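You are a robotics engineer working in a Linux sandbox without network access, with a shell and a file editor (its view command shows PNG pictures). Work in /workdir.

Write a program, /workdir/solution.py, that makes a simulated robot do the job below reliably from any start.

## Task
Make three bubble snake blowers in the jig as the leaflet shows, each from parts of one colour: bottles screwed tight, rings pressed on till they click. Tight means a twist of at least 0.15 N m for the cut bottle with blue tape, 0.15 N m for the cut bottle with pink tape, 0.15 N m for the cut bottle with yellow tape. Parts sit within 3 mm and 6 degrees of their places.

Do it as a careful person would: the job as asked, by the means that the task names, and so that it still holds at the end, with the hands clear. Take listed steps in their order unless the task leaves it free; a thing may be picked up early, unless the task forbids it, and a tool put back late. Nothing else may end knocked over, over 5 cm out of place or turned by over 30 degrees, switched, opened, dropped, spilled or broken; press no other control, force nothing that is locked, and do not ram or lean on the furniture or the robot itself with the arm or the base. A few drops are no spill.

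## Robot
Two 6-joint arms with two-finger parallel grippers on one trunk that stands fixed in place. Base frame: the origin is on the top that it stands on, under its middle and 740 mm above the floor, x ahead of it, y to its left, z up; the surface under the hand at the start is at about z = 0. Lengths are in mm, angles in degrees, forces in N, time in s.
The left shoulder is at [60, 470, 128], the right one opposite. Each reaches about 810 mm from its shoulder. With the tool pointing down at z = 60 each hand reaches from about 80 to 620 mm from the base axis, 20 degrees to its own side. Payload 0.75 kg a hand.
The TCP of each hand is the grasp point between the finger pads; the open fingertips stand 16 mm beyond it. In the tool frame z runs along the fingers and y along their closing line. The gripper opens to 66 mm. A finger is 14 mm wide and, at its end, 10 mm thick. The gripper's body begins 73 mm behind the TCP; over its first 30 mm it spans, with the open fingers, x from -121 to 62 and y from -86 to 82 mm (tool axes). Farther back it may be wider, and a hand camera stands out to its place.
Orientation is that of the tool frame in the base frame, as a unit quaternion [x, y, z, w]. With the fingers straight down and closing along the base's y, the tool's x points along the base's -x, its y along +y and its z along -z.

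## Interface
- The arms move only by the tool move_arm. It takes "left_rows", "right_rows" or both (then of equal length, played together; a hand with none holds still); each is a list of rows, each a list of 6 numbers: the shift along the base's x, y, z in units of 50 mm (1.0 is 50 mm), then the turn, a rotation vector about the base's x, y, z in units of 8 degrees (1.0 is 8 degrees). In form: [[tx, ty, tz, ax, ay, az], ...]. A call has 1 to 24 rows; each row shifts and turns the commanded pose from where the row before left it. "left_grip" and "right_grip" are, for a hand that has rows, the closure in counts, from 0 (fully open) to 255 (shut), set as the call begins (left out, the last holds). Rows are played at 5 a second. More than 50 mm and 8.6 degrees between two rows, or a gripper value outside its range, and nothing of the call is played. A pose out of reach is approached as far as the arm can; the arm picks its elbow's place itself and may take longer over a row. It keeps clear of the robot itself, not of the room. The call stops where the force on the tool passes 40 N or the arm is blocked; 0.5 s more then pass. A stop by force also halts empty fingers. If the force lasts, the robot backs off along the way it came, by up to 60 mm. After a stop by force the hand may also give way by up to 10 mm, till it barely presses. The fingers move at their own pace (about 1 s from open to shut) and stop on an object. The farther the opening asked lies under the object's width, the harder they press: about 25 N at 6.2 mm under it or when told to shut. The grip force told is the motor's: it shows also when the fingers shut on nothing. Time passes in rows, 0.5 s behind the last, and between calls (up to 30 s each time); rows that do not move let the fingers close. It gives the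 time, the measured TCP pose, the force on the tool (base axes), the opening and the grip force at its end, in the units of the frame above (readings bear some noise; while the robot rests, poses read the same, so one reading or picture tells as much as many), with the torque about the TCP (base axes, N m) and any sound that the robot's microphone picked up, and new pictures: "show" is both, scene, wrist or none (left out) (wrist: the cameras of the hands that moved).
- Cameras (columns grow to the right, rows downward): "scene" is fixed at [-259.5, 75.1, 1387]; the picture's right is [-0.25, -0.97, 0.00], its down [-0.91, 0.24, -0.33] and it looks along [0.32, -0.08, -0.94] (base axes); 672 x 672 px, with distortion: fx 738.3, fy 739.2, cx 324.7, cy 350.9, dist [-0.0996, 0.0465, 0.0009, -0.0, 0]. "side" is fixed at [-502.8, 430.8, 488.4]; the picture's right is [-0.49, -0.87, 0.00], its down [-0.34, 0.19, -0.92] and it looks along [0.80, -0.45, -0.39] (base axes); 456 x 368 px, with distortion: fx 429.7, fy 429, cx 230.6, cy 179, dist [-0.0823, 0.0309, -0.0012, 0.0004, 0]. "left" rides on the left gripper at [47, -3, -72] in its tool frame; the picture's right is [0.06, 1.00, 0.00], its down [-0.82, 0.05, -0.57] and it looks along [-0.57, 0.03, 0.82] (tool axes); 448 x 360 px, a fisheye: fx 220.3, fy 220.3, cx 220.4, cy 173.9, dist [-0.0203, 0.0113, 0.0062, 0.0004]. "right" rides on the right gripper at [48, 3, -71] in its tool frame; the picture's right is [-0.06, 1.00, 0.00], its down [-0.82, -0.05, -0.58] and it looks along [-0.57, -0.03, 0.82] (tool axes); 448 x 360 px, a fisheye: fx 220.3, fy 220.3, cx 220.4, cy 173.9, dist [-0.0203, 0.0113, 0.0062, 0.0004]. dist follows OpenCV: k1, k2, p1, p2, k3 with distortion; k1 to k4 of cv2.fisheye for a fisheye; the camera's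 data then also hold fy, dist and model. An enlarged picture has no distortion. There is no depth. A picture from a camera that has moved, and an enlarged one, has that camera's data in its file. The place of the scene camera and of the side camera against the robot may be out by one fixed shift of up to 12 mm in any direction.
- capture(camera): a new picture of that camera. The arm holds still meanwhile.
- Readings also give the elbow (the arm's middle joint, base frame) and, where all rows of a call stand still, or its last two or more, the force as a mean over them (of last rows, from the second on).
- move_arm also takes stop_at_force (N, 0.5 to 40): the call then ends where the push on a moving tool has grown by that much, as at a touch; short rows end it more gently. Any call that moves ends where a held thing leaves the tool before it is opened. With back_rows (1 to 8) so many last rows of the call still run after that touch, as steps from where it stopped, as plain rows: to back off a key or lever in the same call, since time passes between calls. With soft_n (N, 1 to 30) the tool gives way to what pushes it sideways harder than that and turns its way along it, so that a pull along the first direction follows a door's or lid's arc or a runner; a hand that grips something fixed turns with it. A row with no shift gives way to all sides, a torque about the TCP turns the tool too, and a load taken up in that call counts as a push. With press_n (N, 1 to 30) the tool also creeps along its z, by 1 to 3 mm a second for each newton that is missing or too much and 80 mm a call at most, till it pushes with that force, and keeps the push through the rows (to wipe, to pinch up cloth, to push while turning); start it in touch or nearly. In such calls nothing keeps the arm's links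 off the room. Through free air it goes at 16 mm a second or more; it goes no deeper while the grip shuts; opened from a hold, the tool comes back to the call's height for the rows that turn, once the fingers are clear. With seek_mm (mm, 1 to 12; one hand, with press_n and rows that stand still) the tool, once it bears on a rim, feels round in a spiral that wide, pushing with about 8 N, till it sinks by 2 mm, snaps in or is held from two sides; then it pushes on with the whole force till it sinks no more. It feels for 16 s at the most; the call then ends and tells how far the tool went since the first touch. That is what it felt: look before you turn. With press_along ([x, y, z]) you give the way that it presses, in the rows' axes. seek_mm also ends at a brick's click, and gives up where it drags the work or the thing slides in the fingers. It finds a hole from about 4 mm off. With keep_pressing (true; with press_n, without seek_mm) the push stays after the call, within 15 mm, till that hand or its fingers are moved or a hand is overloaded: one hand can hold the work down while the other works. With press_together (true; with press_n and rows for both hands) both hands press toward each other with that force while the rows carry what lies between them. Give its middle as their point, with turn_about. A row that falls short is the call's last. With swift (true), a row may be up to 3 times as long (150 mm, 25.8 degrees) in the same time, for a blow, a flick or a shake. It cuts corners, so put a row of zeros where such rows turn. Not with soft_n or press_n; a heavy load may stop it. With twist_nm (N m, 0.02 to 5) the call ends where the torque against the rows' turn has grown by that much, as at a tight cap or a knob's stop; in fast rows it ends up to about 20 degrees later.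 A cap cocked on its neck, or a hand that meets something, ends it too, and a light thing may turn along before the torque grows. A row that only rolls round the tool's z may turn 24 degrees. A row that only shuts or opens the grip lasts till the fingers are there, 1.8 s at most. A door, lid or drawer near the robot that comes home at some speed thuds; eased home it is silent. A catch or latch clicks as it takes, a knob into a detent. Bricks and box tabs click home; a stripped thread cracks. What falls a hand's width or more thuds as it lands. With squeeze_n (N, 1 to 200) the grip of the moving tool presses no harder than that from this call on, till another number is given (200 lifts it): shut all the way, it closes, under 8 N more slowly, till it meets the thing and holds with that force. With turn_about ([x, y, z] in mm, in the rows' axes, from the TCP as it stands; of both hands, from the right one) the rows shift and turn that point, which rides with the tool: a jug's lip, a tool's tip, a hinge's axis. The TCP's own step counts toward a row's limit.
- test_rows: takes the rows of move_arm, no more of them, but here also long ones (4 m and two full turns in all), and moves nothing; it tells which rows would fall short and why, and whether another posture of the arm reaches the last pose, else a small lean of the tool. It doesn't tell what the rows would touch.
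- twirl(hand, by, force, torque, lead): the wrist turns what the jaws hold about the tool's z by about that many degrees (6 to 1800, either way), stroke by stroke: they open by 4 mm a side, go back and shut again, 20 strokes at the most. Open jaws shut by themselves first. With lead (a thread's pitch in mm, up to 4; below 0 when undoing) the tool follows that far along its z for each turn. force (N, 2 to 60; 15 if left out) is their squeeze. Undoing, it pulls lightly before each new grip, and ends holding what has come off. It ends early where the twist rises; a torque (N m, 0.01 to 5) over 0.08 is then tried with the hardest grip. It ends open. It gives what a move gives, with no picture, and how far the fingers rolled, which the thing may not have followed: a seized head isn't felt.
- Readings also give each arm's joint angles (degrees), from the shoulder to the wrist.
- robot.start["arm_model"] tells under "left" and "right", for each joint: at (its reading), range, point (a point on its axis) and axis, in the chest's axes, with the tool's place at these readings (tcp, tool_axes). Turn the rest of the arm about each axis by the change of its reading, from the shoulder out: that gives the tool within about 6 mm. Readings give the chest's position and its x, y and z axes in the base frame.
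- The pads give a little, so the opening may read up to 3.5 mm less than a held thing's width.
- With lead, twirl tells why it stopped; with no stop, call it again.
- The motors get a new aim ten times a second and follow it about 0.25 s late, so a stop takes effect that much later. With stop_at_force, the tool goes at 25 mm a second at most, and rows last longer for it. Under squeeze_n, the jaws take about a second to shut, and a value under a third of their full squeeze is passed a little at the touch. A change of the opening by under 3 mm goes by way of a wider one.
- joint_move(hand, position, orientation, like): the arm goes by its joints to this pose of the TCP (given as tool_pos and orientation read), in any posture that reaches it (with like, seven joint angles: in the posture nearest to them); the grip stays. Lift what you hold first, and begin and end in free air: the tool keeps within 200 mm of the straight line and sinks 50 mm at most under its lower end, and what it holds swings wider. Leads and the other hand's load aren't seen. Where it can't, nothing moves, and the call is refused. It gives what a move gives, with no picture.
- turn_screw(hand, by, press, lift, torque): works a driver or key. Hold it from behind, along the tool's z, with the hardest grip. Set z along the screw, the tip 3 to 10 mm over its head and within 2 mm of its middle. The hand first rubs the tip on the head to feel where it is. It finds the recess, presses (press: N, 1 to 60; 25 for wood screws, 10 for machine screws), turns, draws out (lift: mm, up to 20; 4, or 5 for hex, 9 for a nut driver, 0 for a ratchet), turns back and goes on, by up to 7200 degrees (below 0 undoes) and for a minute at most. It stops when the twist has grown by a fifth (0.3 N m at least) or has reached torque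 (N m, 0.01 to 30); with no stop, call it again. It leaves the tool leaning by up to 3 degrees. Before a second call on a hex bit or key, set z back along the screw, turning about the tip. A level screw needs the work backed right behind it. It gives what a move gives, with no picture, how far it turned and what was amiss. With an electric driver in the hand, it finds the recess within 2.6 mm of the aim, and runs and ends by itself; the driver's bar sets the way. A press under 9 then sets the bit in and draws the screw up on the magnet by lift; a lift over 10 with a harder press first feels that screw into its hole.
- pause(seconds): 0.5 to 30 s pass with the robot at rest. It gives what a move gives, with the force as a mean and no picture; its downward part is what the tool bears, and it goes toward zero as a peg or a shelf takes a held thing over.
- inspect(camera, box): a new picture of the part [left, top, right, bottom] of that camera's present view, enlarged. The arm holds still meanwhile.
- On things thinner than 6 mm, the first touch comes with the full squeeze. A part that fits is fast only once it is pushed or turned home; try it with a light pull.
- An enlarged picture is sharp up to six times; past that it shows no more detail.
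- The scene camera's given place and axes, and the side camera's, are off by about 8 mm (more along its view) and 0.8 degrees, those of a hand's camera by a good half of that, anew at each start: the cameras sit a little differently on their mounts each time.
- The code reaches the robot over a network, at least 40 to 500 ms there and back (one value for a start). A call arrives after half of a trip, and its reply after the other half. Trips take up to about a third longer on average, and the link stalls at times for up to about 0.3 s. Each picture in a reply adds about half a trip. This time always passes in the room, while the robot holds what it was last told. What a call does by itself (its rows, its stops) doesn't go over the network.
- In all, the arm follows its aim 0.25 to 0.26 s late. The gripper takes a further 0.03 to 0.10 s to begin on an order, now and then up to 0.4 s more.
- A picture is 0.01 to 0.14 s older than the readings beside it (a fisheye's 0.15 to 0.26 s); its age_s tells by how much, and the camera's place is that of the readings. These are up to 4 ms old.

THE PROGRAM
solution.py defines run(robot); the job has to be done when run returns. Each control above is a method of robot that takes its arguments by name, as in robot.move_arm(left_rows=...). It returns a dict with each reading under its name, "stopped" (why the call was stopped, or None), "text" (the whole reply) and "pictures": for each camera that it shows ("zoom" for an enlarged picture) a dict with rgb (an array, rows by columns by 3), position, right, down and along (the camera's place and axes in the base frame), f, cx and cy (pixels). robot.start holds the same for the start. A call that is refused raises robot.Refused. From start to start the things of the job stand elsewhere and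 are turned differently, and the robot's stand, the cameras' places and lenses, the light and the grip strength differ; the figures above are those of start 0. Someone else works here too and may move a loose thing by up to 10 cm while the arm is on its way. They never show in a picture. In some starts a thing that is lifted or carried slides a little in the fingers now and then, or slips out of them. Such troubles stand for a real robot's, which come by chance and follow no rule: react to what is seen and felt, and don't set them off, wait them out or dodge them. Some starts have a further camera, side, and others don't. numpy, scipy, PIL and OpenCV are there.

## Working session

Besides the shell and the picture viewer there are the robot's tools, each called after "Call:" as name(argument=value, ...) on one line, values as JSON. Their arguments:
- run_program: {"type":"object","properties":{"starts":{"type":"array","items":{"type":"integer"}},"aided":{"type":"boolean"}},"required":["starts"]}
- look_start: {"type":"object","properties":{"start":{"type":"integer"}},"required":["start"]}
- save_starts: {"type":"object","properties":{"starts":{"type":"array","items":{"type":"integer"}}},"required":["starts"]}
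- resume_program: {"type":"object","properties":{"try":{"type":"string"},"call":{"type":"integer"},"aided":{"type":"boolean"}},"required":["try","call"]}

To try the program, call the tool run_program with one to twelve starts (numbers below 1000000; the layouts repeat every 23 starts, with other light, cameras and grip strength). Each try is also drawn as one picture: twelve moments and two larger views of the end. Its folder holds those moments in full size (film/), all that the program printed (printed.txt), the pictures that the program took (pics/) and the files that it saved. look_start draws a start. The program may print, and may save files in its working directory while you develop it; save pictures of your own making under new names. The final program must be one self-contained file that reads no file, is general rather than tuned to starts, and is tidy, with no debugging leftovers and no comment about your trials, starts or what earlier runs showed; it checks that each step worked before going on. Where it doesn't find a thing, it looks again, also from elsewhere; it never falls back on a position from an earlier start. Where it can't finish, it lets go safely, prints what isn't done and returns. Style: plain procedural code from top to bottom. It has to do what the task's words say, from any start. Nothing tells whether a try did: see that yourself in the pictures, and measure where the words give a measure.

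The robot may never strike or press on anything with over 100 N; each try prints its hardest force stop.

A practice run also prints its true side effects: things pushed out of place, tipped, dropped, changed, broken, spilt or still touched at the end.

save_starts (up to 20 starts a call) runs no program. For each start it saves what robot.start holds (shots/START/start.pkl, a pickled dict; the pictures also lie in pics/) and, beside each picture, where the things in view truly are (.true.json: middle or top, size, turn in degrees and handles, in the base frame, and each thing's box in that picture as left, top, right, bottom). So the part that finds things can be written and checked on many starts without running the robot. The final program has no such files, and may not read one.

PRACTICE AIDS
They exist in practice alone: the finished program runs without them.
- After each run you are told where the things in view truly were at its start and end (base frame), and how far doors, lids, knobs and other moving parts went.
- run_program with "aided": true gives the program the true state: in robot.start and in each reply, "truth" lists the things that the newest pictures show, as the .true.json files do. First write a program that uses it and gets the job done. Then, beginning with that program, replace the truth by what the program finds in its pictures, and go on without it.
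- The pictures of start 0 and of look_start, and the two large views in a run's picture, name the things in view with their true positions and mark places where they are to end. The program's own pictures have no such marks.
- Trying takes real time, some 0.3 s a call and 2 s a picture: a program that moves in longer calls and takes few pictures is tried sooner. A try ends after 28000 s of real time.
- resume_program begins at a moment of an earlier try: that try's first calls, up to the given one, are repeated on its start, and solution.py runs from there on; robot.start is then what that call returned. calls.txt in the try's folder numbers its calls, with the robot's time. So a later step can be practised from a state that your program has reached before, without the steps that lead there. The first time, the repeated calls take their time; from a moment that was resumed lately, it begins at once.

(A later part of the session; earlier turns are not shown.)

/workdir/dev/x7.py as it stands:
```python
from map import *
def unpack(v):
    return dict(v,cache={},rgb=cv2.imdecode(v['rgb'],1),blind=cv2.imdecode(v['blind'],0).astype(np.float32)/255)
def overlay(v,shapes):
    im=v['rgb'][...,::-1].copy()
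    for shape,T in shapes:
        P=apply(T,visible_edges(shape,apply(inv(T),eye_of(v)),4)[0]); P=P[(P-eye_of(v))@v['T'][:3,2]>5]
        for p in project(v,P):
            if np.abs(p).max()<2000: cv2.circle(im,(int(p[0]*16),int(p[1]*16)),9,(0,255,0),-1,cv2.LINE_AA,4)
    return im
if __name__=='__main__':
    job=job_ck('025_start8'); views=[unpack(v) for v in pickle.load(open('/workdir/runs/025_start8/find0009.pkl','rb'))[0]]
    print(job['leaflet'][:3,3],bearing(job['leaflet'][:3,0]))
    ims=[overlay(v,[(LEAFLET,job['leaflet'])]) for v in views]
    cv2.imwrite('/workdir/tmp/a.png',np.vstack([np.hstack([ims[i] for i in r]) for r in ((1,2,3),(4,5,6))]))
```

```bash
cd /workdir && cat src/d_map.py src/e_find.py src/e_furniture.py src/h_survey.py
```

```text
# ---------------------------------------------------------------- finding parts and calibrating

# outlines as (z, radius)
PROFILES = {'mouthpiece': [(0, 11.2), (6, 8.6), (19, 8.6), (20, 21), (29.7, 21), (30, 17.7), (43.8, 17.7)],
            'valve': [(0, 13), (1.5, 13), (2, 7.5), (25, 7.5)],
            'bottle': [(0, 13), (16, 14.5), (24, 14.5), (36, 20.5), (50, 24), (116, 24)],
            'hood': [(0, 27.5), (22, 26.2)],
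            'ring': [(0, 29.5), (13.8, 29.5)]}
PARTS = [(kind, 'orange' if kind == 'valve' else colour) for kind in PROFILES for colour in SOCKETS]
SHAPES = {part: shape_of(*part) for part in PARTS}
LYING = {'mouthpiece': 95, 'valve': 103, 'bottle': 90}  # how far a part leans when it lies on the table
UPRIGHT = {kind: [np.eye(3)] for kind in PROFILES}
TIPPED = {kind: [rot([0, 0, yaw]) @ rot([0, tilt, 0]) for tilt in tilts for yaw in range(0, 360, step)]
          for kind, tilts, step in (('mouthpiece', [95], 30), ('valve', [103], 30), ('bottle', [48, 70, 90], 20),
                                    ('hood', [20], 60), ('ring', [20], 60))}


def height_of(kind):
    return PROFILES[kind][-1][0]


def radius_of(kind):
    return max(radius for _, radius in PROFILES[kind])


def centre_of(thing):
    """The middle of a thing's coloured portion."""
    coloured = [solid for solid in SHAPES[thing['part']] if solid['colour'] != 'collar']
    return apply(thing['T'], middle_of(coloured)[0])


def lowest(kind, T):
    z, radius = np.array(PROFILES[kind]).T
    return (T[2, 3] + z * T[2, 2] - radius * norm(T[:2, 2])).min()


def on_table(kind, R, spot=(0, 0)):
    """The pose of a part that rests on the table in the attitude R, with its middle over a spot."""
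    T = pose(R, -R[:, 2] * height_of(kind) / 2)
    return shift(*spot, -lowest(kind, T)) @ T


def patches(view, colour):
    """Middle pixel and size of each patch of a colour that may be a part on the table."""
    mask = ((likeness(view, colour) > COLOURS[colour][2]) & (view['blind'] < .3)).astype(np.uint8)
    _, _, stats, middles = cv2.connectedComponentsWithStats(cv2.morphologyEx(mask, cv2.MORPH_CLOSE, np.ones((3, 3))))
    for stat, pixel in zip(stats[1:], middles[1:]):
        p = at_height(view, pixel, 20)
        scale = scale_at(view, p)
        if -120 < p[0] < 720 and abs(p[1]) < 760 and scale > .38 and stat[4] > max(16, 80 * scale ** 2):
            yield pixel, stat[2:4].max()


def guesses(view, pixel, size, parts, attitudes):
    """The few parts and poses on the table whose silhouettes suit a patch best."""
    found = []
    for part, R in ((part, R) for part in parts for R in attitudes[part[0]]):
        resting = on_table(part[0], R)
        middle = centre_of(dict(part=part, T=resting))
        T = shift(*at_height(view, pixel, middle[2]) - middle) @ resting
        match, offset, _ = overlap(view, SHAPES[part], T, max(size / 2, 26 * scale_at(view, T[:3, 3])))
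        found.append(dict(part=part, T=shift(*at_height(view, pixel + offset, middle[2]) - middle) @ resting, match=match))
    found.sort(key=lambda guess: -guess['match'])
    return [guess for guess in found[:4] if guess['match'] > max(.4, found[0]['match'] - .15)]


def collar_seen(views, T):
    """How plainly the views show a bottle's white collar where the pose T puts it."""
    band = np.array([circle(14.5, z, 24) for z in np.arange(12.5, 21, 2)])
    X, outward, scores = apply(T, band), band * [1, 1, 0] @ T[:3, :3].T, []
    for view in views:
        pixels = project(view, X)
        facing = shown(view, pixels) & ((outward * unit(eye_of(view) - X)).sum(-1) > 3)
        scores.append(((sample(likeness(view, 'collar'), pixels) * facing).sum(1) / np.maximum(facing.sum(1), 5)).max())
    return np.mean(scores)


def fit_part(views, guess, spread, reach):
    """A guess fitted to the views, along with the poses that it is easily mistaken for."""
    kind, starts = guess['part'][0], [guess['T']]
    reversible = kind == 'bottle' and lean(guess['T']) > 60
    if kind == 'mouthpiece':
        starts.append(guess['T'] @ spin(30))
    if reversible:
        starts.append(guess['T'] @ pose(rot([0, 180, 0]), 2 * apply(inv(guess['T']), centre_of(guess))))
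    fits = [fit(views, SHAPES[guess['part']], T, spread, reach) for T in starts]
    T, support = max(fits, key=lambda f: f[1] + (collar_seen(views, f[0]) if reversible else 0))
    return dict(part=guess['part'], T=T, support=support, socket=None)


def sightings(view):
    """The upright parts that one view shows beyond doubt, with their middles in the camera's frame."""
    seen = []
    for colour in {colour for _, colour in PARTS}:
        parts = sorted({part for part in PARTS if part[1] == colour})
        for pixel, size in patches(view, colour):
            best = guesses(view, pixel, size, parts, UPRIGHT)[:1]
            if best and best[0]['match'] > .6 and best[0]['part'][0] != 'bottle':
                thing = fit_part([view], best[0], [25, 25, 12, 3, 3, 20], 5)
                match, _, sight = overlap(view, SHAPES[thing['part']], thing['T'])
                if match > .75 and sight > .9:
                    seen.append(dict(thing, view=view, local=apply(inv(view['T']), centre_of(thing))))
    return seen


def true_camera(arm, view):
    return forward(arm['hand'], view['joints'] + arm['offsets']) @ view['on_tool'] @ arm['mount']


def calibrate(arms, views):
    """Find each arm's joint offsets and camera mount from parts that were seen more than once."""
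    seen = [sighting for view in views for sighting in sightings(view)]
    local = np.array([sighting['local'] for sighting in seen]).reshape(-1, 3)
    distance = norm(local, axis=1, keepdims=True)
    which = np.array([[view is sighting['view'] for view in views].index(True) for sighting in seen], int)
    heights = np.array([height_of(sighting['part'][0]) / 2 for sighting in seen])
    spread = np.r_[np.tile([1.5, 1.5, 1.5, 3, 3, 4, 6, 6, 6, .6, .6, .6], 2), .02]

    def cameras(x):
        for arm, values in zip(arms.values(), x[:-1].reshape(2, 12)):
            arm.update(offsets=values[:6], mount=pose(rot(values[9:]), values[6:9]))
        return np.array([true_camera(arms[view['hand']], view) for view in views])[which]

    def places(x):
        C = cameras(x)
        directions = np.einsum('nij,nj->ni', C[:, :3, :3], unit(local))
        return C[:, :3, 3] + directions * distance * (1 + x[-1]), directions

    def residuals(x, together):
        points, directions = places(x)
        flat = points + directions * ((heights - points[:, 2]) / directions[:, 2])[:, None]
        weights = together * (directions[:, 2] / distance[:, 0]) ** 2
        miss = points - weights @ flat / weights.sum(1, keepdims=True)
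        deep = (miss * directions).sum(1, keepdims=True)
        tips = [apply(arm['on_tool'] @ arm['mount'], arm['tcp']) / 1.5 for arm in arms.values()]
        return np.r_[(deep / (.02 * distance)).ravel(), ((miss - deep * directions) / (.004 * distance)).ravel(),
                     x / spread, np.ravel(tips)]

    x = np.zeros(len(spread))
    same = np.array([[a['part'] == b['part'] for a in seen] for b in seen]).reshape(len(seen), len(seen))
    for gate in (45, 20, 8):
        points = places(x)[0][:, :2]
        together = same & (norm(points[:, None] - points, axis=-1) < gate)
        x = least_squares(residuals, x, args=(together,), loss='cauchy', f_scale=gate / 5, x_scale=spread).x
    cameras(x)
    for view in views:
        view['T'] = true_camera(arms[view['hand']], view)
    return [int((together.sum(1) > 1)[[s['view']['hand'] == hand for s in seen]].sum()) for hand in arms]


def find_fingers(arm, views):
    """Find the TCP in the hand camera's frame from the fingers' outlines."""
    arm['on_tool'] = views[0]['on_tool']
    fixed = [dict(view, T=arm['on_tool']) for view in views]
    T, _ = fit(fixed, finger_shape(views[0]['width']), np.eye(4), [5, 5, 5, .3, .3, .3], 10, lambda _, X: X[:, 2] < -17)
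    arm['tcp'] = apply(inv(arm['on_tool']), T[:3, 3])


def mask_fingers(arm, view):
    R = (view['on_tool'] @ arm['mount'])[:3, :3].T
    mask_out(view, finger_shape(view['width'], True), view['T'] @ pose(R, arm['tcp']))
    if view.get('model') == 'fisheye':
        height, width = view['blind'].shape
        view['blind'][norm(mesh(np.arange(width), np.arange(height)) - [view['cx'], view['cy']], axis=-1) > 1.02 * view['f']] = 1


def hand_view(arm, reply, picture):
    """A hand camera's picture, placed where the camera truly is."""
    view = view_of(picture)
    q = read_joints(reply, arm['hand'])
    view.update(hand=arm['hand'], joints=q, on_tool=inv(forward(arm['hand'], q)) @ view['T'],
                width=reply[arm['hand'] + '_gripper_width'])
    view['T'] = true_camera(arm, view)
    return view


def in_sight(views, thing, count=5):
    """The views that show a thing best."""
    middle = centre_of(thing)
    near = [view for view in views if scale_at(view, middle) > .35 and shown(view, project(view, [middle]))[0]]
    return sorted(near, key=lambda view: -scale_at(view, middle))[:count]


def judge(views, guess):
    """A guess fitted to all views that show it, and its merit: how well they bear it out."""
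    slack = 3 if lean(guess['T']) < 10 else 12
    near = in_sight(views, guess)
    if not near:
        return dict(guess, merit=0.)
    thing = fit_part(near, guess, [15, 15, 2 * slack, slack, slack, 20], 7)
    results = [overlap(view, SHAPES[thing['part']], thing['T'], 2) for view in in_sight(views, thing, 8)]
    matches = sorted((match for match, _, sight in results if sight > .7), reverse=True)
    best = matches[:max(2, len(matches) - 2)]
    sunk = max(0, abs(lowest(thing['part'][0], thing['T']) - 6) - 12)
    thing['merit'] = sum(best) / (len(best) + .25) + thing['support'] - sunk / 40 - .1 * (lean(thing['T']) > 10)
    return thing


def tidied(T):
    """A pose, levelled where it is nearly upright."""
    return levelled(T) if lean(T) < 6 else T


def covers(thing, view, pixel):
    """Whether a pixel lies on a thing's coloured portion."""
    return norm(np.cross(centre_of(thing) - eye_of(view), rays(view, pixel))) < radius_of(thing['part'][0]) + 3


def find_parts(views, wanted, known):
    """Look for the wanted parts in the views, among the patches that the known things don't explain."""
    found, options, wanted = [], [], list(wanted)
    for attitudes, enough in ((UPRIGHT, 1.2), (TIPPED, .8)):
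        spots = [(view, colour, *patch) for view in views for colour in {colour for _, colour in wanted}
                 for patch in patches(view, colour)]
        for view, colour, pixel, size in sorted(spots, key=lambda spot: -spot[3]):
            sure = known + found + [option for option in options if option['merit'] > 1.2]
            if not any(thing['part'][1] == colour and covers(thing, view, pixel) for thing in sure):
                parts = sorted({part for part in wanted if part[1] == colour})
                options += [judge(views, guess) for guess in guesses(view, pixel, size, parts, attitudes)]
        for option in sorted(options, key=lambda option: -option['merit']):
            apart = all(norm(centre_of(option) - centre_of(thing)) > 22 for thing in known + found)
            if option['merit'] > enough and option['part'] in wanted and apart:
                wanted.remove(option['part'])
                found.append(dict(option, T=tidied(option['T'])))
    return found


def averaged(views, feature, points):
    """The mean of a picture feature at points in space, over the views that show them."""
    total, count = 0., 1e-3
    for view in views:
        pixels = project(view, points)
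        weight = shown(view, pixels) * np.clip(650 - norm(points - eye_of(view), axis=-1), 0, 200) / 200
        total, count = total + weight * sample(feature(view), pixels), count + weight
    return total / np.maximum(count, .5)


def find_boards(views):
    """The jig and the peg board, each as pose and support, from a top view of the wood on the table."""
    ground = mesh(np.arange(-150, 850, 4), np.arange(-850, 850, 4))
    window = mesh(np.arange(-180, 181, 4), np.arange(-180, 181, 4))
    wood = averaged(views, lambda view: np.clip(likeness(view, 'wood') / .1 - .7, 0, 1),
                    np.concatenate([ground, np.full_like(ground[..., :1], 13)], -1)).astype(np.float32) - .3

    def outside(shape, T, points):
        return (np.abs((points - T[:2, 3]) @ T[:2, :2]) - shape[0]['high'][2, :2]).max(-1)

    def best_place(shape, wood):
        best = (-np.inf,)
        for yaw in range(0, 180, 3):
            out = outside(shape, spin(yaw), window)
            score = cv2.matchTemplate(wood, np.where(out < 0, 1, -1 * (out < 12)).astype(np.float32), cv2.TM_CCORR)
            row, column = np.unravel_index(score.argmax(), score.shape)
            best = max(best, (score[row, column], yaw, *ground[row + 45, column + 45]))
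        guess = shift(*best[2:]) @ spin(best[1])
        near = [view for view in views if scale_at(view, guess[:3, 3]) > .5] or views
        T, support = fit(near, shape, guess, [8, 8, .3, .1, .1, 3], 8)
        return (T, support), np.where(outside(shape, T, ground) < 8, np.float32(0), wood)

    first, rest = best_place(JIG, wood)
    second, other_rest = best_place(JIG, rest)
    if second[1] > first[1]:
        first, rest = second, np.where(other_rest == rest, wood, np.float32(0))
    return first, best_place(PEG_BOARD, rest)[0]


def find_leaflet(views):
    """The pose of the leaflet's stand: its sheet is printed on, and lighter than what surrounds it."""
    foot, top = LEAFLET[0]['low'][0] * [1, 0, 1], LEAFLET[0]['high'][0] * [1, 0, 1]

    def on_sheet(across, up):
        points = mesh(across, up).reshape(-1, 2)
        return foot + points[:, 1:] * unit(top - foot) + points[:, :1] * [0, 1, 0]

    def border(out):
        return np.vstack([on_sheet([-210 - out, 210 + out], np.linspace(20, 277, 8)),
                          on_sheet(np.linspace(-190, 190, 8), [-out, 297 + out])])

    def grey(view):
        return np.log(blurred(view, .6).mean(-1) + 20)

    def busy(view):
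        return cv2.blur(np.clip(standing_out(-grey(view), 7) * 6 - .3, 0, 1), (9, 9))

    def placed(points, places):
        return np.array([apply(shift(x, y) @ spin(yaw), points) for x, y, yaw in places])

    places = mesh(np.arange(440, 620, 20), np.arange(-460, 460, 15), [-12, 0, 12]).reshape(-1, 3)
    score = averaged(views, busy, placed(on_sheet(np.linspace(-190, 190, 9), np.linspace(30, 270, 5)), places)).mean(1)
    best = places[score.argmax()] * [1, 1, 0]
    for step, counts in ((10, (7, 14, 4)), (4, (4, 4, 4))):
        places = best + mesh(*(np.arange(-n, n + 1) for n in counts)).reshape(-1, 3) * step * [1, 1, .35]
        inside, outside = placed(border(-.8 * step), places), placed(border(.8 * step), places)
        score = 0.
        for view in views:
            a, b = project(view, inside), project(view, outside)
            score += (np.clip(sample(grey(view), a) - sample(grey(view), b), -.1, .25) * (shown(view, a) & shown(view, b))).sum(1)
        best = places[score.argmax()]
    return fit(views, LEAFLET, shift(*best[:2]) @ spin(best[2]), [4, 4, .3, .1, .1, 1.5], 5)[0]

# ---------------------------------------------------------------- surveying the table

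# x, y and heading of the left hand's views; the right hand's mirror them
STATIONS = [(330, 540, 80), (420, 380, -5), (400, 170, -30), (170, 170, 0), (280, 90, -90), (330, 330, -90), (260, 400, -160)]
OTHER_STATIONS = [(400, 480, 30), (380, 260, 50), (330, 130, 10), (200, 130, -45), (380, 150, -135), (240, 270, -60), (300, 520, 140)]


def new_job(robot):
    arms = {hand: dict(hand=hand, offsets=np.zeros(6), mount=np.eye(4), lead=np.zeros(6), held=None, span=0., failed=[])
            for hand in SIDE}
    job = dict(robot=robot, arms=arms, things=[], heard='', upset=False, lost=None)
    take_reading(job, robot.start)
    return job


def tour(job, stations, height):
    """Both hands' views from high over the table. The hands take turns in the middle."""
    views = []
    for pair in list(zip(stations, stations[2:] + stations[:2])) + [None]:
        paths = {}
        for i, (hand, arm) in enumerate(job['arms'].items()):
            goal = home_of(hand)
            if pair:
                x, y, heading = pair[i]
                goal = inverse(hand, pointing([x, y * SIDE[hand], height], heading * SIDE[hand]))
            paths[hand] = list(between(arm['q'], goal, 45))
        reply = drive(job, paths, show=bool(pair))
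        if pair:
            views += [look(job, arm, reply) for arm in job['arms'].values()]
    return views


def survey(job):
    """Calibrate the arms and find the jig, the peg board, the leaflet and the parts."""
    arms = job['arms']
    views = tour(job, STATIONS, 235)
    for hand, arm in arms.items():
        own = [view for view in views if view['hand'] == hand]
        arm['lens'] = dict(own[0], cache={})
        find_fingers(arm, own)
        for view in own:
            mask_fingers(arm, view)
    calibrate(arms, views)
    take_reading(job, arms['left']['reply'])
    (job['jig'], _), (job['peg board'], _) = find_boards(views)
    job['leaflet'] = find_leaflet(views)
    job['furniture'] = furniture_skin(job)
    job['things'] = find_parts(views, PARTS, [])
    if missing(job):
        job['things'] = find_parts(views + tour(job, OTHER_STATIONS, 235), PARTS, [])


def look_round(job, arm, point):
    """One hand's views of the surroundings of a point, from up to three sides."""
    views, ahead = [], bearing(point - SHOULDER * [1, SIDE[arm['hand']], 1])
    for heading in ahead + np.array([-70, 0, 70]):
        tool = shift(*point[:2]) @ spin(heading) @ pointing([-90, 0, 195])
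        try:
            views.append(look(job, arm, travel(job, arm, vantage(job, arm, tool, tool[:3, 3]), show=True)))
        except RuntimeError:
            continue
    return views


def go_home(job):
    for arm in sorted(job['arms'].values(), key=lambda arm: norm((arm['q'] - home_of(arm['hand'])) * LEVERS), reverse=True):
        send_home(job, arm)


def send_home(job, arm):
    if norm((arm['q'] - home_of(arm['hand'])) * LEVERS) > 60:
        travel(job, arm, home_of(arm['hand']))


def forget(job, thing):
    job['things'] = [other for other in job['things'] if other is not thing]


def missing(job):
    parts = list(PARTS)
    for thing in job['things']:
        parts.remove(thing['part'])
    return parts


def search(job):
    """Look for the parts whose places aren't known: near where one was lost, then all over the table.

    After a fall or a bump, all loose parts are looked for anew."""
    if job['lost'] and not job['upset']:
        job['things'] += find_parts(look_round(job, *job['lost']), missing(job), job['things'])
    views = []
    for stations in (STATIONS, OTHER_STATIONS):
        if missing(job) or job['upset']:
            go_home(job)
            views += tour(job, stations, 235)
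            fitted = [thing for thing in job['things'] if thing['socket']]
            job.update(things=fitted, upset=False)
            job['things'] = fitted + find_parts(views, missing(job), fitted)
    job['lost'] = None
```

```bash
cd /workdir && cat src/i_skills.py src/j_job.py
```

```text
# ---------------------------------------------------------------- looking closely

def camera_of(arm):
    return forward(arm['hand'], arm['q']) @ arm['on_tool'] @ arm['mount']


def outline_of(thing):
    """Solids that hold a whole thing."""
    return [tube(50, 116, 24, ''), tube(0, 50, 14, '', top=24)] if thing['part'][0] == 'bottle' else SHAPES[thing['part']]


def zoom(job, arm, point, radius):
    """The hand camera's enlarged view of what lies within radius of a point, once the arm has come to rest."""
    drive(job, {arm['hand']: []}, touching=True)
    lens = dict(arm['lens'], T=camera_of(arm))
    size = np.array(lens['blind'].shape[::-1])
    half = np.clip(radius * scale_at(lens, point), 35, size.min() / 2 - 1)
    centre = np.clip(project(lens, point), half, size - 1 - half)
    reply = job['robot'].inspect(camera=arm['hand'], box=[int(edge) for edge in np.r_[centre - half, centre + half]])
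    view = hand_view(arm, arm['reply'], reply['pictures']['zoom'])
    arm['on_tool'] = view['on_tool']
    mask_fingers(arm, view)
    return view


def behind(shape, T):
    """A test for the points that a shape hides."""
    return lambda view, X: first_hit(shape, apply(inv(T), eye_of(view)), apply(inv(T), X), -.3)[0] < .99


def behind_bearer(kind, seat):
    """A test for the points of a part at its seat that its socket or its cup hides."""
    if kind not in ('mouthpiece', 'valve'):
        return None
    return behind(SOCKET if kind == 'mouthpiece' else shape_of('mouthpiece', ''), seat @ shift(z=-SEATS[kind]))


def around(T, distance):
    """A pose and four more to either side of it."""
    return [T] + [shift(*point) @ T for point in circle(distance, 0, 4)]


def find_closely(job, arm, part, starts, spread, hidden=None):
    """The pose of a part that is near one of the start poses, or None if it is not there."""
    shape, ribbed = SHAPES[part], part[0] == 'bottle'
    middle, extent = (UP * 85, 30) if ribbed else middle_of(shape)
    view = zoom(job, arm, apply(starts[0], middle), 1.1 * extent + 11)
    if arm['held'] and arm['held']['part'] != part:
        mask_out(view, outline_of(arm['held']), arm['held']['T'], 3)
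    best, merit = None, .34
    for start in starts:
        for reach in (6, 3):
            T, support = fit([view], shape + RIBS * ribbed, start, spread, reach, hidden)
            score = 2.5 * support if ribbed else (overlap(view, shape, T)[0] + support) / 2
            if score > merit:
                best, merit = T, score + .02
        if merit > .68:
            break
    return best


def measure_in_hand(job, arm):
    """Find how the held part lies in the fingers, between which it may have slid or swung; False if it isn't seen."""
    drive(job, {arm['hand']: []}, touching=True)
    thing, tool = arm['held'], tool_of(arm)
    x, y, z = tool[:3, :3].T
    slides = [(0, 0, 0), (0, 8, 0), (0, -8, 0), (7, 0, 0), (-7, 0, 0)] + [(0, 0, angle) for angle in (9, -9, 17, -17, 26, -26)]
    starts = [nudge(thing['T'], np.r_[a * x + b * z, angle * y], apply(tool, PADS)) for a, b, angle in slides]
    axes = np.kron(np.eye(2), tool[:3, :3])

    def dented(_, X):
        return norm(X[:, None] - apply(tool, [[0, 24, 8], [0, -24, 8]]), axis=-1).min(1) < 24

    spread = axes @ np.diag(np.square([3, 2, 3, 1, 2.5, 3])) @ axes.T
    T = find_closely(job, arm, thing['part'], starts, spread, dented if thing['part'][0] == 'bottle' else None)
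    if not holding(arm):
        raise RuntimeError('the %s has slipped out of the fingers' % name_of(thing))
    if T is not None:
        thing['T'], arm['grip'] = T, inv(tool_of(arm)) @ T
    return T is not None


# ---------------------------------------------------------------- picking up and putting down

SQUEEZES = {'mouthpiece': 20, 'valve': 12, 'bottle': 10, 'hood': 12, 'ring': 20}


def name_of(thing):
    return '%s %s' % thing['part'][::-1]


def holding(arm):
    return arm['held'] is not None and -7 < arm['width'] - arm['span'] < 2.5


def lose(job, arm, thing):
    """Note that a thing's place is no longer known."""
    forget(job, thing)
    job['lost'] = arm, centre_of(thing)


def take_hold(job, arm, thing, span):
    arm.update(held=thing, span=span, grip=inv(tool_of(arm)) @ thing['T'])
    set_fingers(job, arm, 0, SQUEEZES[thing['part'][0]])
    if not holding(arm):
        raise RuntimeError('the fingers did not close on the %s' % name_of(thing))


def pick(job, move):
    """Look at a thing from just above and lift it; False if it has shifted so far that the move needs new thought."""
    arm, thing = move['arm'], move['thing']
    kind, planned = thing['part'][0], thing['T']
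    send_home(job, other_arm(job, arm))
    set_fingers(job, arm, opening_for(move['width']))
    travel(job, arm, shift(z=RISES[kind]) @ planned @ move['grasp'])
    spread = [5, 5, 2, .3, .3, 5] if lean(planned) < 1e-3 else [5, 5, 2, 3, 3, 3]
    T = find_closely(job, arm, thing['part'], around(planned, 8), spread)
    if T is None:
        lose(job, arm, thing)
        raise RuntimeError('the %s is not where it was' % name_of(thing))
    tool = T @ move['grasp']
    if norm(tool[:3, 3] - (planned @ move['grasp'])[:3, 3]) > 9:
        thing['T'] = tidied(T)
        return False
    thing['T'] = T
    settle(job, arm, shift(z=RISES[kind] - 12) @ tool, within=3)
    settle(job, arm, tool, within=1.3)
    if norm(tool_of(arm)[:3, 3] - tool[:3, 3]) > 5:
        lift(job, arm, RISES[kind])
        raise RuntimeError('the fingers did not get down round the %s' % name_of(thing))
    take_hold(job, arm, thing, move['width'])
    lift(job, arm, RISES[kind])
    return True


def lift(job, arm, height):
    """Raise the hand straight up, by as much of the height as it reaches."""
    goals = [shift(z=share * height) @ tool_of(arm) for share in (1, .8, .6, .4)]
    glide(job, arm, next((goal for goal in goals if joints_for(arm, goal) is not None), goals[-1]), 8)


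def let_go(job, arm):
    """Ease off, open the fingers and lift the hand."""
    kind = arm['held']['part'][0]
    drive(job, {arm['hand']: [arm['q']]}, touching=True)
    arm['held'] = None
    set_fingers(job, arm, min(66, max(arm['span'], arm['width']) + 12))
    lift(job, arm, RISES[kind])


def bring_over(job, arm, seat):
    """Take the held part over its seat and measure it there; False if it isn't seen."""
    travel(job, arm, shift(z=RISES[arm['held']['part'][0]] - 2) @ seat @ inv(arm['grip']))
    return measure_in_hand(job, arm)


def hold_over(job, arm, seat, height):
    settle(job, arm, shift(z=height) @ seat @ inv(arm['grip']), arm['grip'][:3, 3])


def height_over(arm, seat):
    return arm['held']['T'][2, 3] - seat[2, 3]


def lower(job, arm, seat, height):
    """Aim the held part at a height over its seat; gives the height it has got to."""
    glide(job, arm, shift(z=height) @ seat @ inv(arm['grip']), 3, touching=True)
    return height_over(arm, seat)


def set_down(job, arm, place):
    """Put the held part on the table, and look where it has come to rest."""
    thing = arm['held']
    bring_over(job, arm, place)
    hold_over(job, arm, place, 10)
    for height in (3, -3):
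        lower(job, arm, place, height)
    place = shift(*(thing['T'] - place)[:2, 3], -lowest(thing['part'][0], place)) @ place
    let_go(job, arm)
    T = find_closely(job, arm, thing['part'], around(place, 8), [5, 5, 2, 1, 1, 4])
    if T is None:
        lose(job, arm, thing)
    else:
        thing['T'] = tidied(T)


# ---------------------------------------------------------------- screwing a bottle in

ROLL = 140  # how far the wrist rolls to either side
PRESS = dict(press_n=4, press_along=[0, 0, -1])  # keeps the mouthpiece down in its socket


def roll_left(hand, q):
    """How far the wrist can still roll clockwise."""
    return ROLL + SIDE[hand] * q[5]


def twist_of(arm):
    """The torque against a clockwise turn of the hand."""
    return -read_pose(arm['reply'], arm['hand'])[:3, 2] @ arm['reply'][arm['hand'] + '_ft_torque']


def upright_at(arm, point, angle=0.):
    """The pose of the upright hand with its pads at a point, turned clockwise by an angle."""
    return pointing(point, bearing(-tool_of(arm)[:3, 0]) - angle) @ shift(*-PADS)


def turn(job, arm, seat, angle, step, **options):
    """Turn the hand clockwise about the axis of a seat, at its present height."""
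    point = np.r_[seat[:2, 3], apply(tool_of(arm), PADS)[2]]
    angles = np.linspace(0, angle, int(np.ceil(abs(angle) / step)) + 1)[1:]
    return drive(job, {arm['hand']: [reaching(arm, upright_at(arm, point, a)) for a in angles]}, **options)


def open_wide(job, arm):
    """Opening ends the push of a pressing hand, and with it the aim's lead."""
    arm['held'] = None
    set_fingers(job, arm, 62)
    arm['lead'] = np.zeros(6)


def wind_back(job, arm, bottle, seat):
    """Take a new grip on the bottle with the wrist at the start of its roll."""
    point = apply(seat, UP * (GRIP_HEIGHTS['bottle'] + 2))
    open_wide(job, arm)
    glide(job, arm, upright_at(arm, point + 12 * UP))
    turn(job, arm, seat, roll_left(arm['hand'], arm['q']) - 2 * ROLL, 8)
    settle(job, arm, upright_at(arm, point), within=1.5)
    bottle['T'] = seat
    take_hold(job, arm, bottle, arm['span'])


def tighten(job, arm, seat):
    """Turn on in small steps; True once the twist has twice been well over what is asked.

    The light squeeze lets the fingers slip before the thread would strip."""
    twists = [0.]
    while len(twists) < 9 and roll_left(arm['hand'], arm['q']) > -14:
        turn(job, arm, seat, 2, 1, **PRESS)
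        twists.append(twist_of(arm))
        if min(twists[-2:]) > .2:
            return True
    return False


def screw(job, arm, seat):
    """Turn the held bottle down its thread, stroke by stroke, till it is tight."""
    bottle, turned = arm['held'], 0.
    for _ in range(30):
        if roll_left(arm['hand'], arm['q']) < 12:
            wind_back(job, arm, bottle, seat)
        before = roll_left(arm['hand'], arm['q'])
        reply = turn(job, arm, seat, min(before, 100), 5, twist_nm=.2, **PRESS)
        tight = (reply['stopped'] or twist_of(arm) > .15) and tighten(job, arm, seat)
        turned += before - roll_left(arm['hand'], arm['q'])
        if tight or turned > 1400:
            break
    print('%s: turned by %.0f degrees, to a twist of %.2f N m' % (name_of(bottle), turned, twist_of(arm)))
    return bool(tight)


# ---------------------------------------------------------------- fitting a part

# heights over the seat: where a part is still free, what the hand then aims at in turn, and where the part is home
ENTRIES = {'mouthpiece': 25, 'valve': 19, 'bottle': 29, 'hood': 25, 'ring': 16}
AIMS = {'mouthpiece': (11, 1, -3, -7), 'valve': (8, 1, -3), 'bottle': (12, 3, -2), 'hood': (12, 0, -5), 'ring': (6, 0, -4, -9, -16)}
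HOME = {'mouthpiece': 4, 'valve': 7, 'bottle': 9, 'hood': 5, 'ring': 3}
OFFSETS = [(0, 0), (1.3, 0), (-1.3, 0), (0, 1.3), (0, -1.3)]  # of the aim in one attempt after another


def sighting_places(job, arm, goal):
    """Joint angles from which the hand camera sees past the held part to its goal, the best first."""
    held, room = arm['held'], room_gauge(job, arm)
    lens = dict(arm['lens'], T=camera_of(arm), on_tool=arm['on_tool'], width=arm['width'], blind=0 * arm['lens']['blind'])
    mask_fingers(arm, lens)
    mask_out(lens, outline_of(held), held['T'], 3)
    rim, camera, options = apply(goal, circle(28, 15, 20)), inv(held['T']) @ lens['T'], []
    for distance, rise in itertools.product((20, 35, 50), (15, 30, 55)):
        for offset in circle(distance, ENTRIES[held['part'][0]] + rise, 12):
            T = shift(*offset) @ goal
            share = shown(lens, project(dict(lens, T=T @ camera), rim)).mean()
            options.append(((distance + rise) / 400 - share, joints_for(arm, T @ inv(arm['grip']))))
    return (q for _, q in sorted(options, key=lambda option: option[0]) if q is not None and q[2] > 35 and room(q) > 8)


def sight_seat(job, arm, colour, goal, attempt):
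    """Look past the held part at what it goes onto; gives its seat as this hand finds it."""
    kind = arm['held']['part'][0]
    bearer, base = placed(job, BEARERS.get(kind), colour), goal @ shift(z=-SEATS[kind])
    for q in itertools.islice(sighting_places(job, arm, goal), attempt, attempt + 15, 5):
        travel(job, arm, q)
        if bearer:
            T = find_closely(job, arm, bearer['part'], around(bearer['T'], 5), [4, 4, 2, .3, .3, 3],
                             behind_bearer(bearer['part'][0], bearer['T']))
        else:
            view = zoom(job, arm, goal[:3, 3] + UP * 20, 44)
            mask_out(view, outline_of(arm['held']), arm['held']['T'], 3)
            fits = [fit([view], SOCKET, start, [4, 4, 2, .2, .2, .4], 4) for start in around(base, 5)]
            T = max(((T, support) for T, support in fits if support > .15), key=lambda f: f[1], default=[None])[0]
        if T is not None:
            return shift(*(T - base)[:3, 3]) @ goal
    raise RuntimeError('the place for the %s is not to be seen' % name_of(arm['held']))


def push_home(job, arm, seat):
    """Lower the held part onto its seat, without leaning on it where it catches; gives whether it went home."""
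    kind, job['heard'] = arm['held']['part'][0], ''
    for aim in AIMS[kind]:
        height = lower(job, arm, seat, aim)
        clicked = 'snap' in job['heard'] or 'click' in job['heard']
        if clicked if kind == 'ring' else aim < 4 and height < HOME[kind]:
            return True
        if height > max(HOME[kind] + 2, aim + (2.5 if push_of(arm) > FRICTION else 8)):
            break
    return False


def grip_serves(job, move, seat):
    """Whether the held part still lies about as it was picked up, or else the hand has room to make up for it."""
    arm, thing = move['arm'], move['thing']
    if norm(rotvec((arm['grip'] @ move['grasp'])[:3, :3])) < 8:
        return True
    points = place_for(job, thing, seat, move['socket'])['points']
    return strain(arm, thing['part'][0], arm['span'], seat @ inv(arm['grip']), points) < 30


def install(job, move):
    """Fit the held part to its blower, and check it."""
    arm, thing, colour, goal = move['arm'], move['thing'], move['socket'], move['goal']
    kind = thing['part'][0]
    if kind == 'bottle':
        goal = goal @ spin(2 * ROLL - roll_left(arm['hand'], reaching(arm, goal @ move['grasp'])))
    for attempt, offset in enumerate(OFFSETS):
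        seat = sight_seat(job, arm, colour, goal, attempt)
        aim = shift(*levelled(tool_of(arm))[:2, :2] @ offset) @ seat
        if not bring_over(job, arm, aim) or not grip_serves(job, move, aim):
            raise RuntimeError('the %s has shifted in the fingers' % name_of(thing))
        hold_over(job, arm, aim, ENTRIES[kind])
        if push_home(job, arm, aim) and (kind != 'bottle' or screw(job, arm, seat)):
            break
        lift(job, arm, RISES[kind] - height_over(arm, seat))
    else:
        raise RuntimeError('the %s does not go home' % name_of(thing))
    if kind == 'bottle':
        open_wide(job, arm)
        lift(job, arm, 55)
    else:
        let_go(job, arm)
    thing['T'] = goal
    if not stays_at(job, arm, thing, seat) and kind not in ('bottle', 'ring'):
        raise RuntimeError('the %s does not sit right' % name_of(thing))
    thing['socket'] = colour


def stays_at(job, arm, thing, seat):
    """Look whether a thing that was let go of is at its seat."""
    T = find_closely(job, arm, thing['part'], around(seat, 4), [3, 3, 1.5, 1, 1, 4], behind_bearer(thing['part'][0], seat))
    middle = centre_of(dict(thing, T=seat))
    sight = unit(middle - camera_of(arm)[:3, 3])
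    return T is not None and norm(np.cross(centre_of(dict(thing, T=T)) - middle, sight)) < 4.5


# ---------------------------------------------------------------- the job

def put_away(job, arm):
    """Put the held part down at the free place that suits its grip best."""
    thing, options = arm['held'], []
    kind = thing['part'][0]
    if room_gauge(job, arm)(arm['q']) < 5:
        lift(job, arm, RISES[kind])
    for place in itertools.chain(*resting_places(job, thing)):
        for rise, heading in itertools.product((0, 8), HEADINGS):
            T = shift(z=rise) @ place['T'] @ spin(heading)
            options.append((strain(arm, kind, arm['span'], T @ inv(arm['grip']), place['points']) + lean(T) / 9 + rise, T))
    cost, T = min(options, key=lambda option: option[0])
    if np.isinf(cost):
        raise RuntimeError('no place to put the %s down' % name_of(thing))
    set_down(job, arm, T)


def free_hands(job):
    for arm in job['arms'].values():
        if holding(arm):
            put_away(job, arm)
        elif arm['held']:
            lose(job, arm, arm['held'])
            let_go(job, arm)


def open_steps(job):
    """What is not yet done of the leaflet's earliest unfinished step."""
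    steps = ([(kind, colour) for colour in SOCKETS if not placed(job, kind, colour)] for kind in PROFILES)
    return next(filter(None, steps), [])


def advance(job):
    """Put right what a mishap has left, then move one part."""
    free_hands(job)
    if missing(job) or job['upset']:
        search(job)
    move = plan(job, open_steps(job))
    if np.isinf(move['cost']):
        job['upset'] = True
        raise RuntimeError('no way to fit a %s' % open_steps(job)[0][0])
    poses = [T @ move['grasp'] for T in (move['thing']['T'], move['goal'])]
    try:
        if not pick(job, move):
            return
        if move['socket']:
            install(job, move)
        else:
            set_down(job, move['arm'], move['goal'])
    except RuntimeError:
        move['arm']['failed'] += poses
        raise


def assemble(job):
    """Work through the leaflet till all is done, or the same trouble keeps coming back."""
    troubles = []
    for _ in range(70):
        try:
            advance(job)
        except (RuntimeError, job['robot'].Refused) as trouble:
            print(trouble)
            troubles.append(str(trouble))
        if not open_steps(job) or troubles and troubles.count(troubles[-1]) > 3:
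            return


def clear_hands(job):
    for step in (free_hands, free_hands, go_home):
        try:
            step(job)
        except (RuntimeError, job['robot'].Refused) as trouble:
            print(trouble)


def run(robot):
    job = new_job(robot)
    survey(job)
    assemble(job)
    clear_hands(job)
    undone = ['%s %s' % (colour, kind) for kind in PROFILES for colour in SOCKETS if not placed(job, kind, colour)]
    print('Not done: ' + ', '.join(undone) if undone else 'All three blowers are assembled.')
```

```bash
cd /workdir && cat dev/harness.py dev/data.py build.py; ls runs/031_start44 | head -50; ls runs/031_start44/pics | head -40
```

```text
import pickle, time, sys, os, traceback
np.set_printoptions(precision=1, suppress=True, linewidth=220)
LOG = None; SPY = None
def log(*a):
    global LOG
    LOG = LOG or open('log.txt', 'w')
    _print(*a, file=LOG, flush=True)
_print = print
def print(*a):
    log('PRINT', *a)
    if not str(a[0]).endswith('N m'): _print('%.0fs' % SPY.t, *a)
def show_T(T): return '%s lean %s yaw %.1f' % (T[:3, 3], np.degrees(T[:2, 2]), bearing(T[:2, 0]))
class Spy:
    def __init__(s, robot, n=0):
        global SPY
        s.r, s.n, s.start, s.Refused, s.truth, s.pics, s.t = robot, n, robot.start, robot.Refused, [], 0, 0; SPY = s
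    def __getattr__(s, name):
        f = getattr(s.r, name)
        def call(**kw):
            r = f(**kw); s.n += 1
            who = sys._getframe(1); chain = []
            while who and len(chain) < 4 and who.f_code.co_name != 'run':
                if who.f_code.co_name not in ('drive', 'wrapped', 'glide'): chain.append(who.f_code.co_name)
                who = who.f_back
            hands = [h for h in SIDE if h + '_rows' in kw or kw.get('hand') == h]
            args = {k: (len(v) if k.endswith('_rows') and isinstance(v, list) else v) for k, v in kw.items() if v != 'none' and k not in ('hand', 'press_along', 'box')}
            out = ''.join(' | %s F%s Tq%s w%.1f g%.0f' % (np.array(r[h + '_tool_pos']), np.array(r[h + '_contact_force']).round().astype(int), r[h + '_ft_torque'], r[h + '_gripper_width'], r[h + '_grip_force']) for h in hands)
            more = {k: v for k, v in r.items() if not k.startswith(('left', 'right', 'chest', 'stopped')) and k not in ('t', 'pictures', 'truth', 'text', 'taken') and 'times; it' not in k}
            s.t = r.get('t', s.t); s.pics += len(r.get('pictures') or ())
            log('#%d %.0fs' % (s.n, s.t), '<'.join(chain[:2]), name if name != 'move_arm' else '', ' '.join('%s=%s' % x for x in args.items()), out, 'STOP ' + r['stopped'][:110] if r.get('stopped') else '', more or '')
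            if r.get('pictures'): s.truth = r.get('truth') or []
            return r
        return call
def checkpoint(job):
    robot = job['robot']; job['robot'] = None
    for arm in job['arms'].values(): arm['reply'] = {k: v for k, v in arm['reply'].items() if k != 'pictures'}; arm['lens'] = dict(arm['lens'], rgb=None, cache={}, blind=arm['lens']['blind'].astype(np.uint8))
    pickle.dump((job, robot.n), open('ck_%d.pkl' % robot.n, 'wb')); job['robot'] = robot
    log('CHECKPOINT call', robot.n)
def restore(robot, path):
    job, n = pickle.load(open(path, 'rb')); job['robot'] = Spy(robot, n)
    return job
def watch(name, describe, before=None):
    f = globals()[name]
    def wrapped(*a, **k):
        if before: before(*a, **k)
        r = f(*a, **k); text = describe(r, *a, **k)
        if text: log('   ', text)
        return r
    globals()[name] = wrapped
def pack(view): return dict(view, cache={}, rgb=cv2.imencode('.png', view['rgb'])[1], blind=cv2.imencode('.png', (view['blind'] * 255).astype(np.uint8))[1])
def versus(part, T):
    mid = apply(T, [0, 0, height_of(part[0]) / 2])
    c = [t for t in SPY.truth if part[0] in t['name'] and (part[1] == 'orange' or part[1] in t['name'])]
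    if not c: return ''
    t = min(c, key=lambda t: norm(mid - t['centre']))
    return 'TRUE %s tilt %d err %s' % (np.array(t['centre']).astype(int), t['tilt'], mid - t['centre'])
def overlay(view, shape, T, hidden, name):
    im = view['rgb'][..., ::-1].copy()
    P = apply(T, visible_edges(shape, apply(inv(T), eye_of(view)), 1.2)[0])
    if hidden: P = P[~hidden(view, P)]
    px = project(view, P)
    for p, ok in zip(px, shown(view, px)):
        if np.abs(p).max() < 2000: cv2.circle(im, (int(p[0] * 16), int(p[1] * 16)), 10, (0, 255, 0) if ok else (0, 0, 255), -1, cv2.LINE_AA, 4)
    cv2.imwrite(name + '.jpg', im, [cv2.IMWRITE_JPEG_QUALITY, 80])
FITS = []
def d_fit(r, views, shape, prior, spread, reach, hidden=None):
    if len(views) == 1 and views[0].get('model') != 'fisheye':
        if FITS and FITS[0]['n'] != SPY.n: FITS.clear()
        FITS.append(dict(n=SPY.n, view=views[0], shape=shape, prior=prior, spread=spread, reach=reach, hidden=hidden, T=r[0], sup=r[1]))
        if shape is SOCKET and len(FITS) == 5: return report(max(FITS, key=lambda f: f['sup']), None, 'sight_seat', True)
def report(f, part, who, ok):
    name, T, prior = 'fit%04d' % SPY.n, f['T'], FITS[0]['prior']
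    overlay(f['view'], f['shape'], T, f['hidden'], name)
    pickle.dump(dict(view=pack(f['view']), part=part, shape=None if part else f['shape'], prior=prior, starts=[g['prior'] for g in FITS if g['reach'] > 3], spread=f['spread'], reach=f['reach'], T=T, truth=SPY.truth, who=who, ok=ok), open(name + '.pkl', 'wb'))
    return '%s %s %s %s n%d sup %.2f match %.2f moved %s %s -> %s %s' % (name, who, '-'.join(part or ['socket']), 'ok' if ok else 'NONE', len(FITS), f['sup'], overlap(f['view'], SHAPES[part], T)[0] if part else 0, T[:3, 3] - prior[:3, 3], rotvec(T[:3, :3] @ prior[:3, :3].T), show_T(T), versus(part, T) if part else '')
def d_close(r, job, arm, part, *a):
    return report(next((f for f in FITS if f['T'] is r), FITS[0]), part, sys._getframe(2).f_code.co_name, r is not None)
watch('fit', d_fit)
watch('find_closely', d_close)
watch('settle', lambda r, job, arm, goal, point=(0, 0, 0), within=0: 'settle miss %s %s' % (apply(tool_of(arm), point) - apply(goal, point), rotvec(tool_of(arm)[:3, :3] @ goal[:3, :3].T)))
watch('travel', lambda r, job, arm, goal, **k: 'travel miss %s' % (tool_of(arm)[:3, 3] - (forward(arm['hand'], goal) @ shift(*tcp_offset(arm)) if np.ndim(goal) == 1 else goal)[:3, 3]))
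watch('plan', lambda r, job, steps: 'PLAN none' if np.isinf(r['cost']) else 'PLAN %s at %s cost %.1f %s tilt %.0f socket %s -> %s cpu %.0f' % (r['thing']['part'], show_T(r['thing']['T']), r['cost'], r['arm']['hand'], 180 - lean(r['thing']['T'] @ r['grasp']), r['socket'], show_T(r['goal']), time.process_time()), lambda job, steps: checkpoint(job))
watch('lower', lambda r, job, arm, seat, h: 'lower to %.1f got %.1f off %s' % (h, r, arm['held']['T'][:2, 3] - seat[:2, 3]))
watch('turn', lambda r, job, arm, seat, *a, **k: 'turn left %.0f twist %.2f off %s' % (roll_left(arm['hand'], arm['q']), twist_of(arm), apply(tool_of(arm), PADS) - seat[:3, 3]))
watch('stays_at', lambda r, job, arm, thing, seat: 'STAYS %s %s' % (r, name_of(thing)))
def d_find(r, views, wanted, known):
    pickle.dump(([pack(v) for v in views], list(wanted), known, r), open('find%04d.pkl' % SPY.n, 'wb'))
    return 'FOUND of %d: ' % len(wanted) + '; '.join('%s %s l%.0f m%.2f' % (name_of(t), centre_of(t).round(), lean(t['T']), t['merit']) for t in r)
watch('find_parts', d_find)
watch('calibrate', lambda r, arms, views: 'calibrated %s %s' % (r, [a['offsets'] for a in arms.values()]))
_run = run
def run(robot):
    try:
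        if os.path.exists('/workdir/RESUME'):
            job = restore(robot, open('/workdir/RESUME').read().strip()); assemble(job); clear_hands(job)
        else: _run(Spy(robot))
    except BaseException:
        log('CRASH', traceback.format_exc()); raise
from x7 import *
import glob,os
PREP=[1,3,4,6,7,9,11,13,15,19,20,21]
def views_of(name):
    if isinstance(name,int): return pickle.load(open(f'/workdir/tmp/prep{name}.pkl','rb'))[2]
    f=sorted(glob.glob(f'/workdir/runs/{name}/find*.pkl'))[0]
    return [unpack(v) for v in pickle.load(open(f,'rb'))[0]]
def layout_of(name): return name if isinstance(name,int) else int(name.split('start')[1])%23
SETS=PREP+[f'025_start{s}' for s in (0,2,3,5,8,10)]
def fits(pattern,kind=None,who=None):
    for f in sorted(glob.glob(f'/workdir/runs/{pattern}/fit*.pkl')):
        d=pickle.load(open(f,'rb'))
        if (kind is None or (d['part'] and d['part'][0]==kind)) and (who is None or d['who'] in who):
            d['view']=unpack(d['view']); d['name']=f.split('/')[-2][4:]+'/'+f[-8:-4]; yield d
def true_of(d,T=None):
    part=d['part']; mid=apply(d['T'] if T is None else T,[0,0,height_of(part[0])/2])
    c=[t for t in d['truth'] if part[0] in t['name'] and (part[1]=='orange' or part[1] in t['name'])]
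    t=min(c,key=lambda t:norm(mid-t['centre'])); return mid-t['centre'],t['tilt']
import glob,sys
def source(): return ''.join(open(f).read() for f in sorted(glob.glob('/workdir/src/*.py')))
if __name__=='__main__':
    s=source().rstrip()+'\n'
    open('/workdir/dev/sol.py','w').write(s)
    if len(sys.argv)>1: open('/workdir/solution.py','w').write(s+''.join('\n\n'+open(f).read() for f in sys.argv[1:] if f!='final'))
calls.txt
ck_126.pkl
ck_158.pkl
ck_190.pkl
ck_216.pkl
ck_242.pkl
ck_38.pkl
ck_70.pkl
film
film.png
find0009.pkl
find0019.pkl
find0028.pkl
find0038.pkl
find0049.pkl
find0060.pkl
find0070.pkl
find0116.pkl
find0126.pkl
find0137.pkl
find0148.pkl
find0158.pkl
find0169.pkl
find0180.pkl
find0190.pkl
find0206.pkl
find0216.pkl
find0232.pkl
find0242.pkl
fit0043.jpg
fit0043.pkl
fit0075.jpg
fit0075.pkl
fit0086.jpg
fit0086.pkl
fit0091.jpg
fit0091.pkl
fit0105.jpg
fit0105.pkl
fit0131.jpg
fit0131.pkl
fit0163.jpg
fit0163.pkl
fit0195.jpg
fit0195.pkl
fit0221.jpg
fit0221.pkl
fit0247.jpg
fit0247.pkl
log.txt
000_left.json
000_left.png
000_right.json
000_right.png
000_scene.json
000_scene.png
000_side.json
000_side.png
001_left.json
001_left.png
001_right.json
001_right.png
002_left.json
002_left.png
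002_right.json
002_right.png
004_left.json
004_left.png
004_right.json
004_right.png
005_left.json
005_left.png
005_right.json
005_right.png
007_left.json
007_left.png
007_right.json
007_right.png
010_left.json
010_left.png
010_right.json
010_right.png
011_left.json
011_left.png
011_right.json
011_right.png
015_left.json
015_left.png
015_right.json
015_right.png
```

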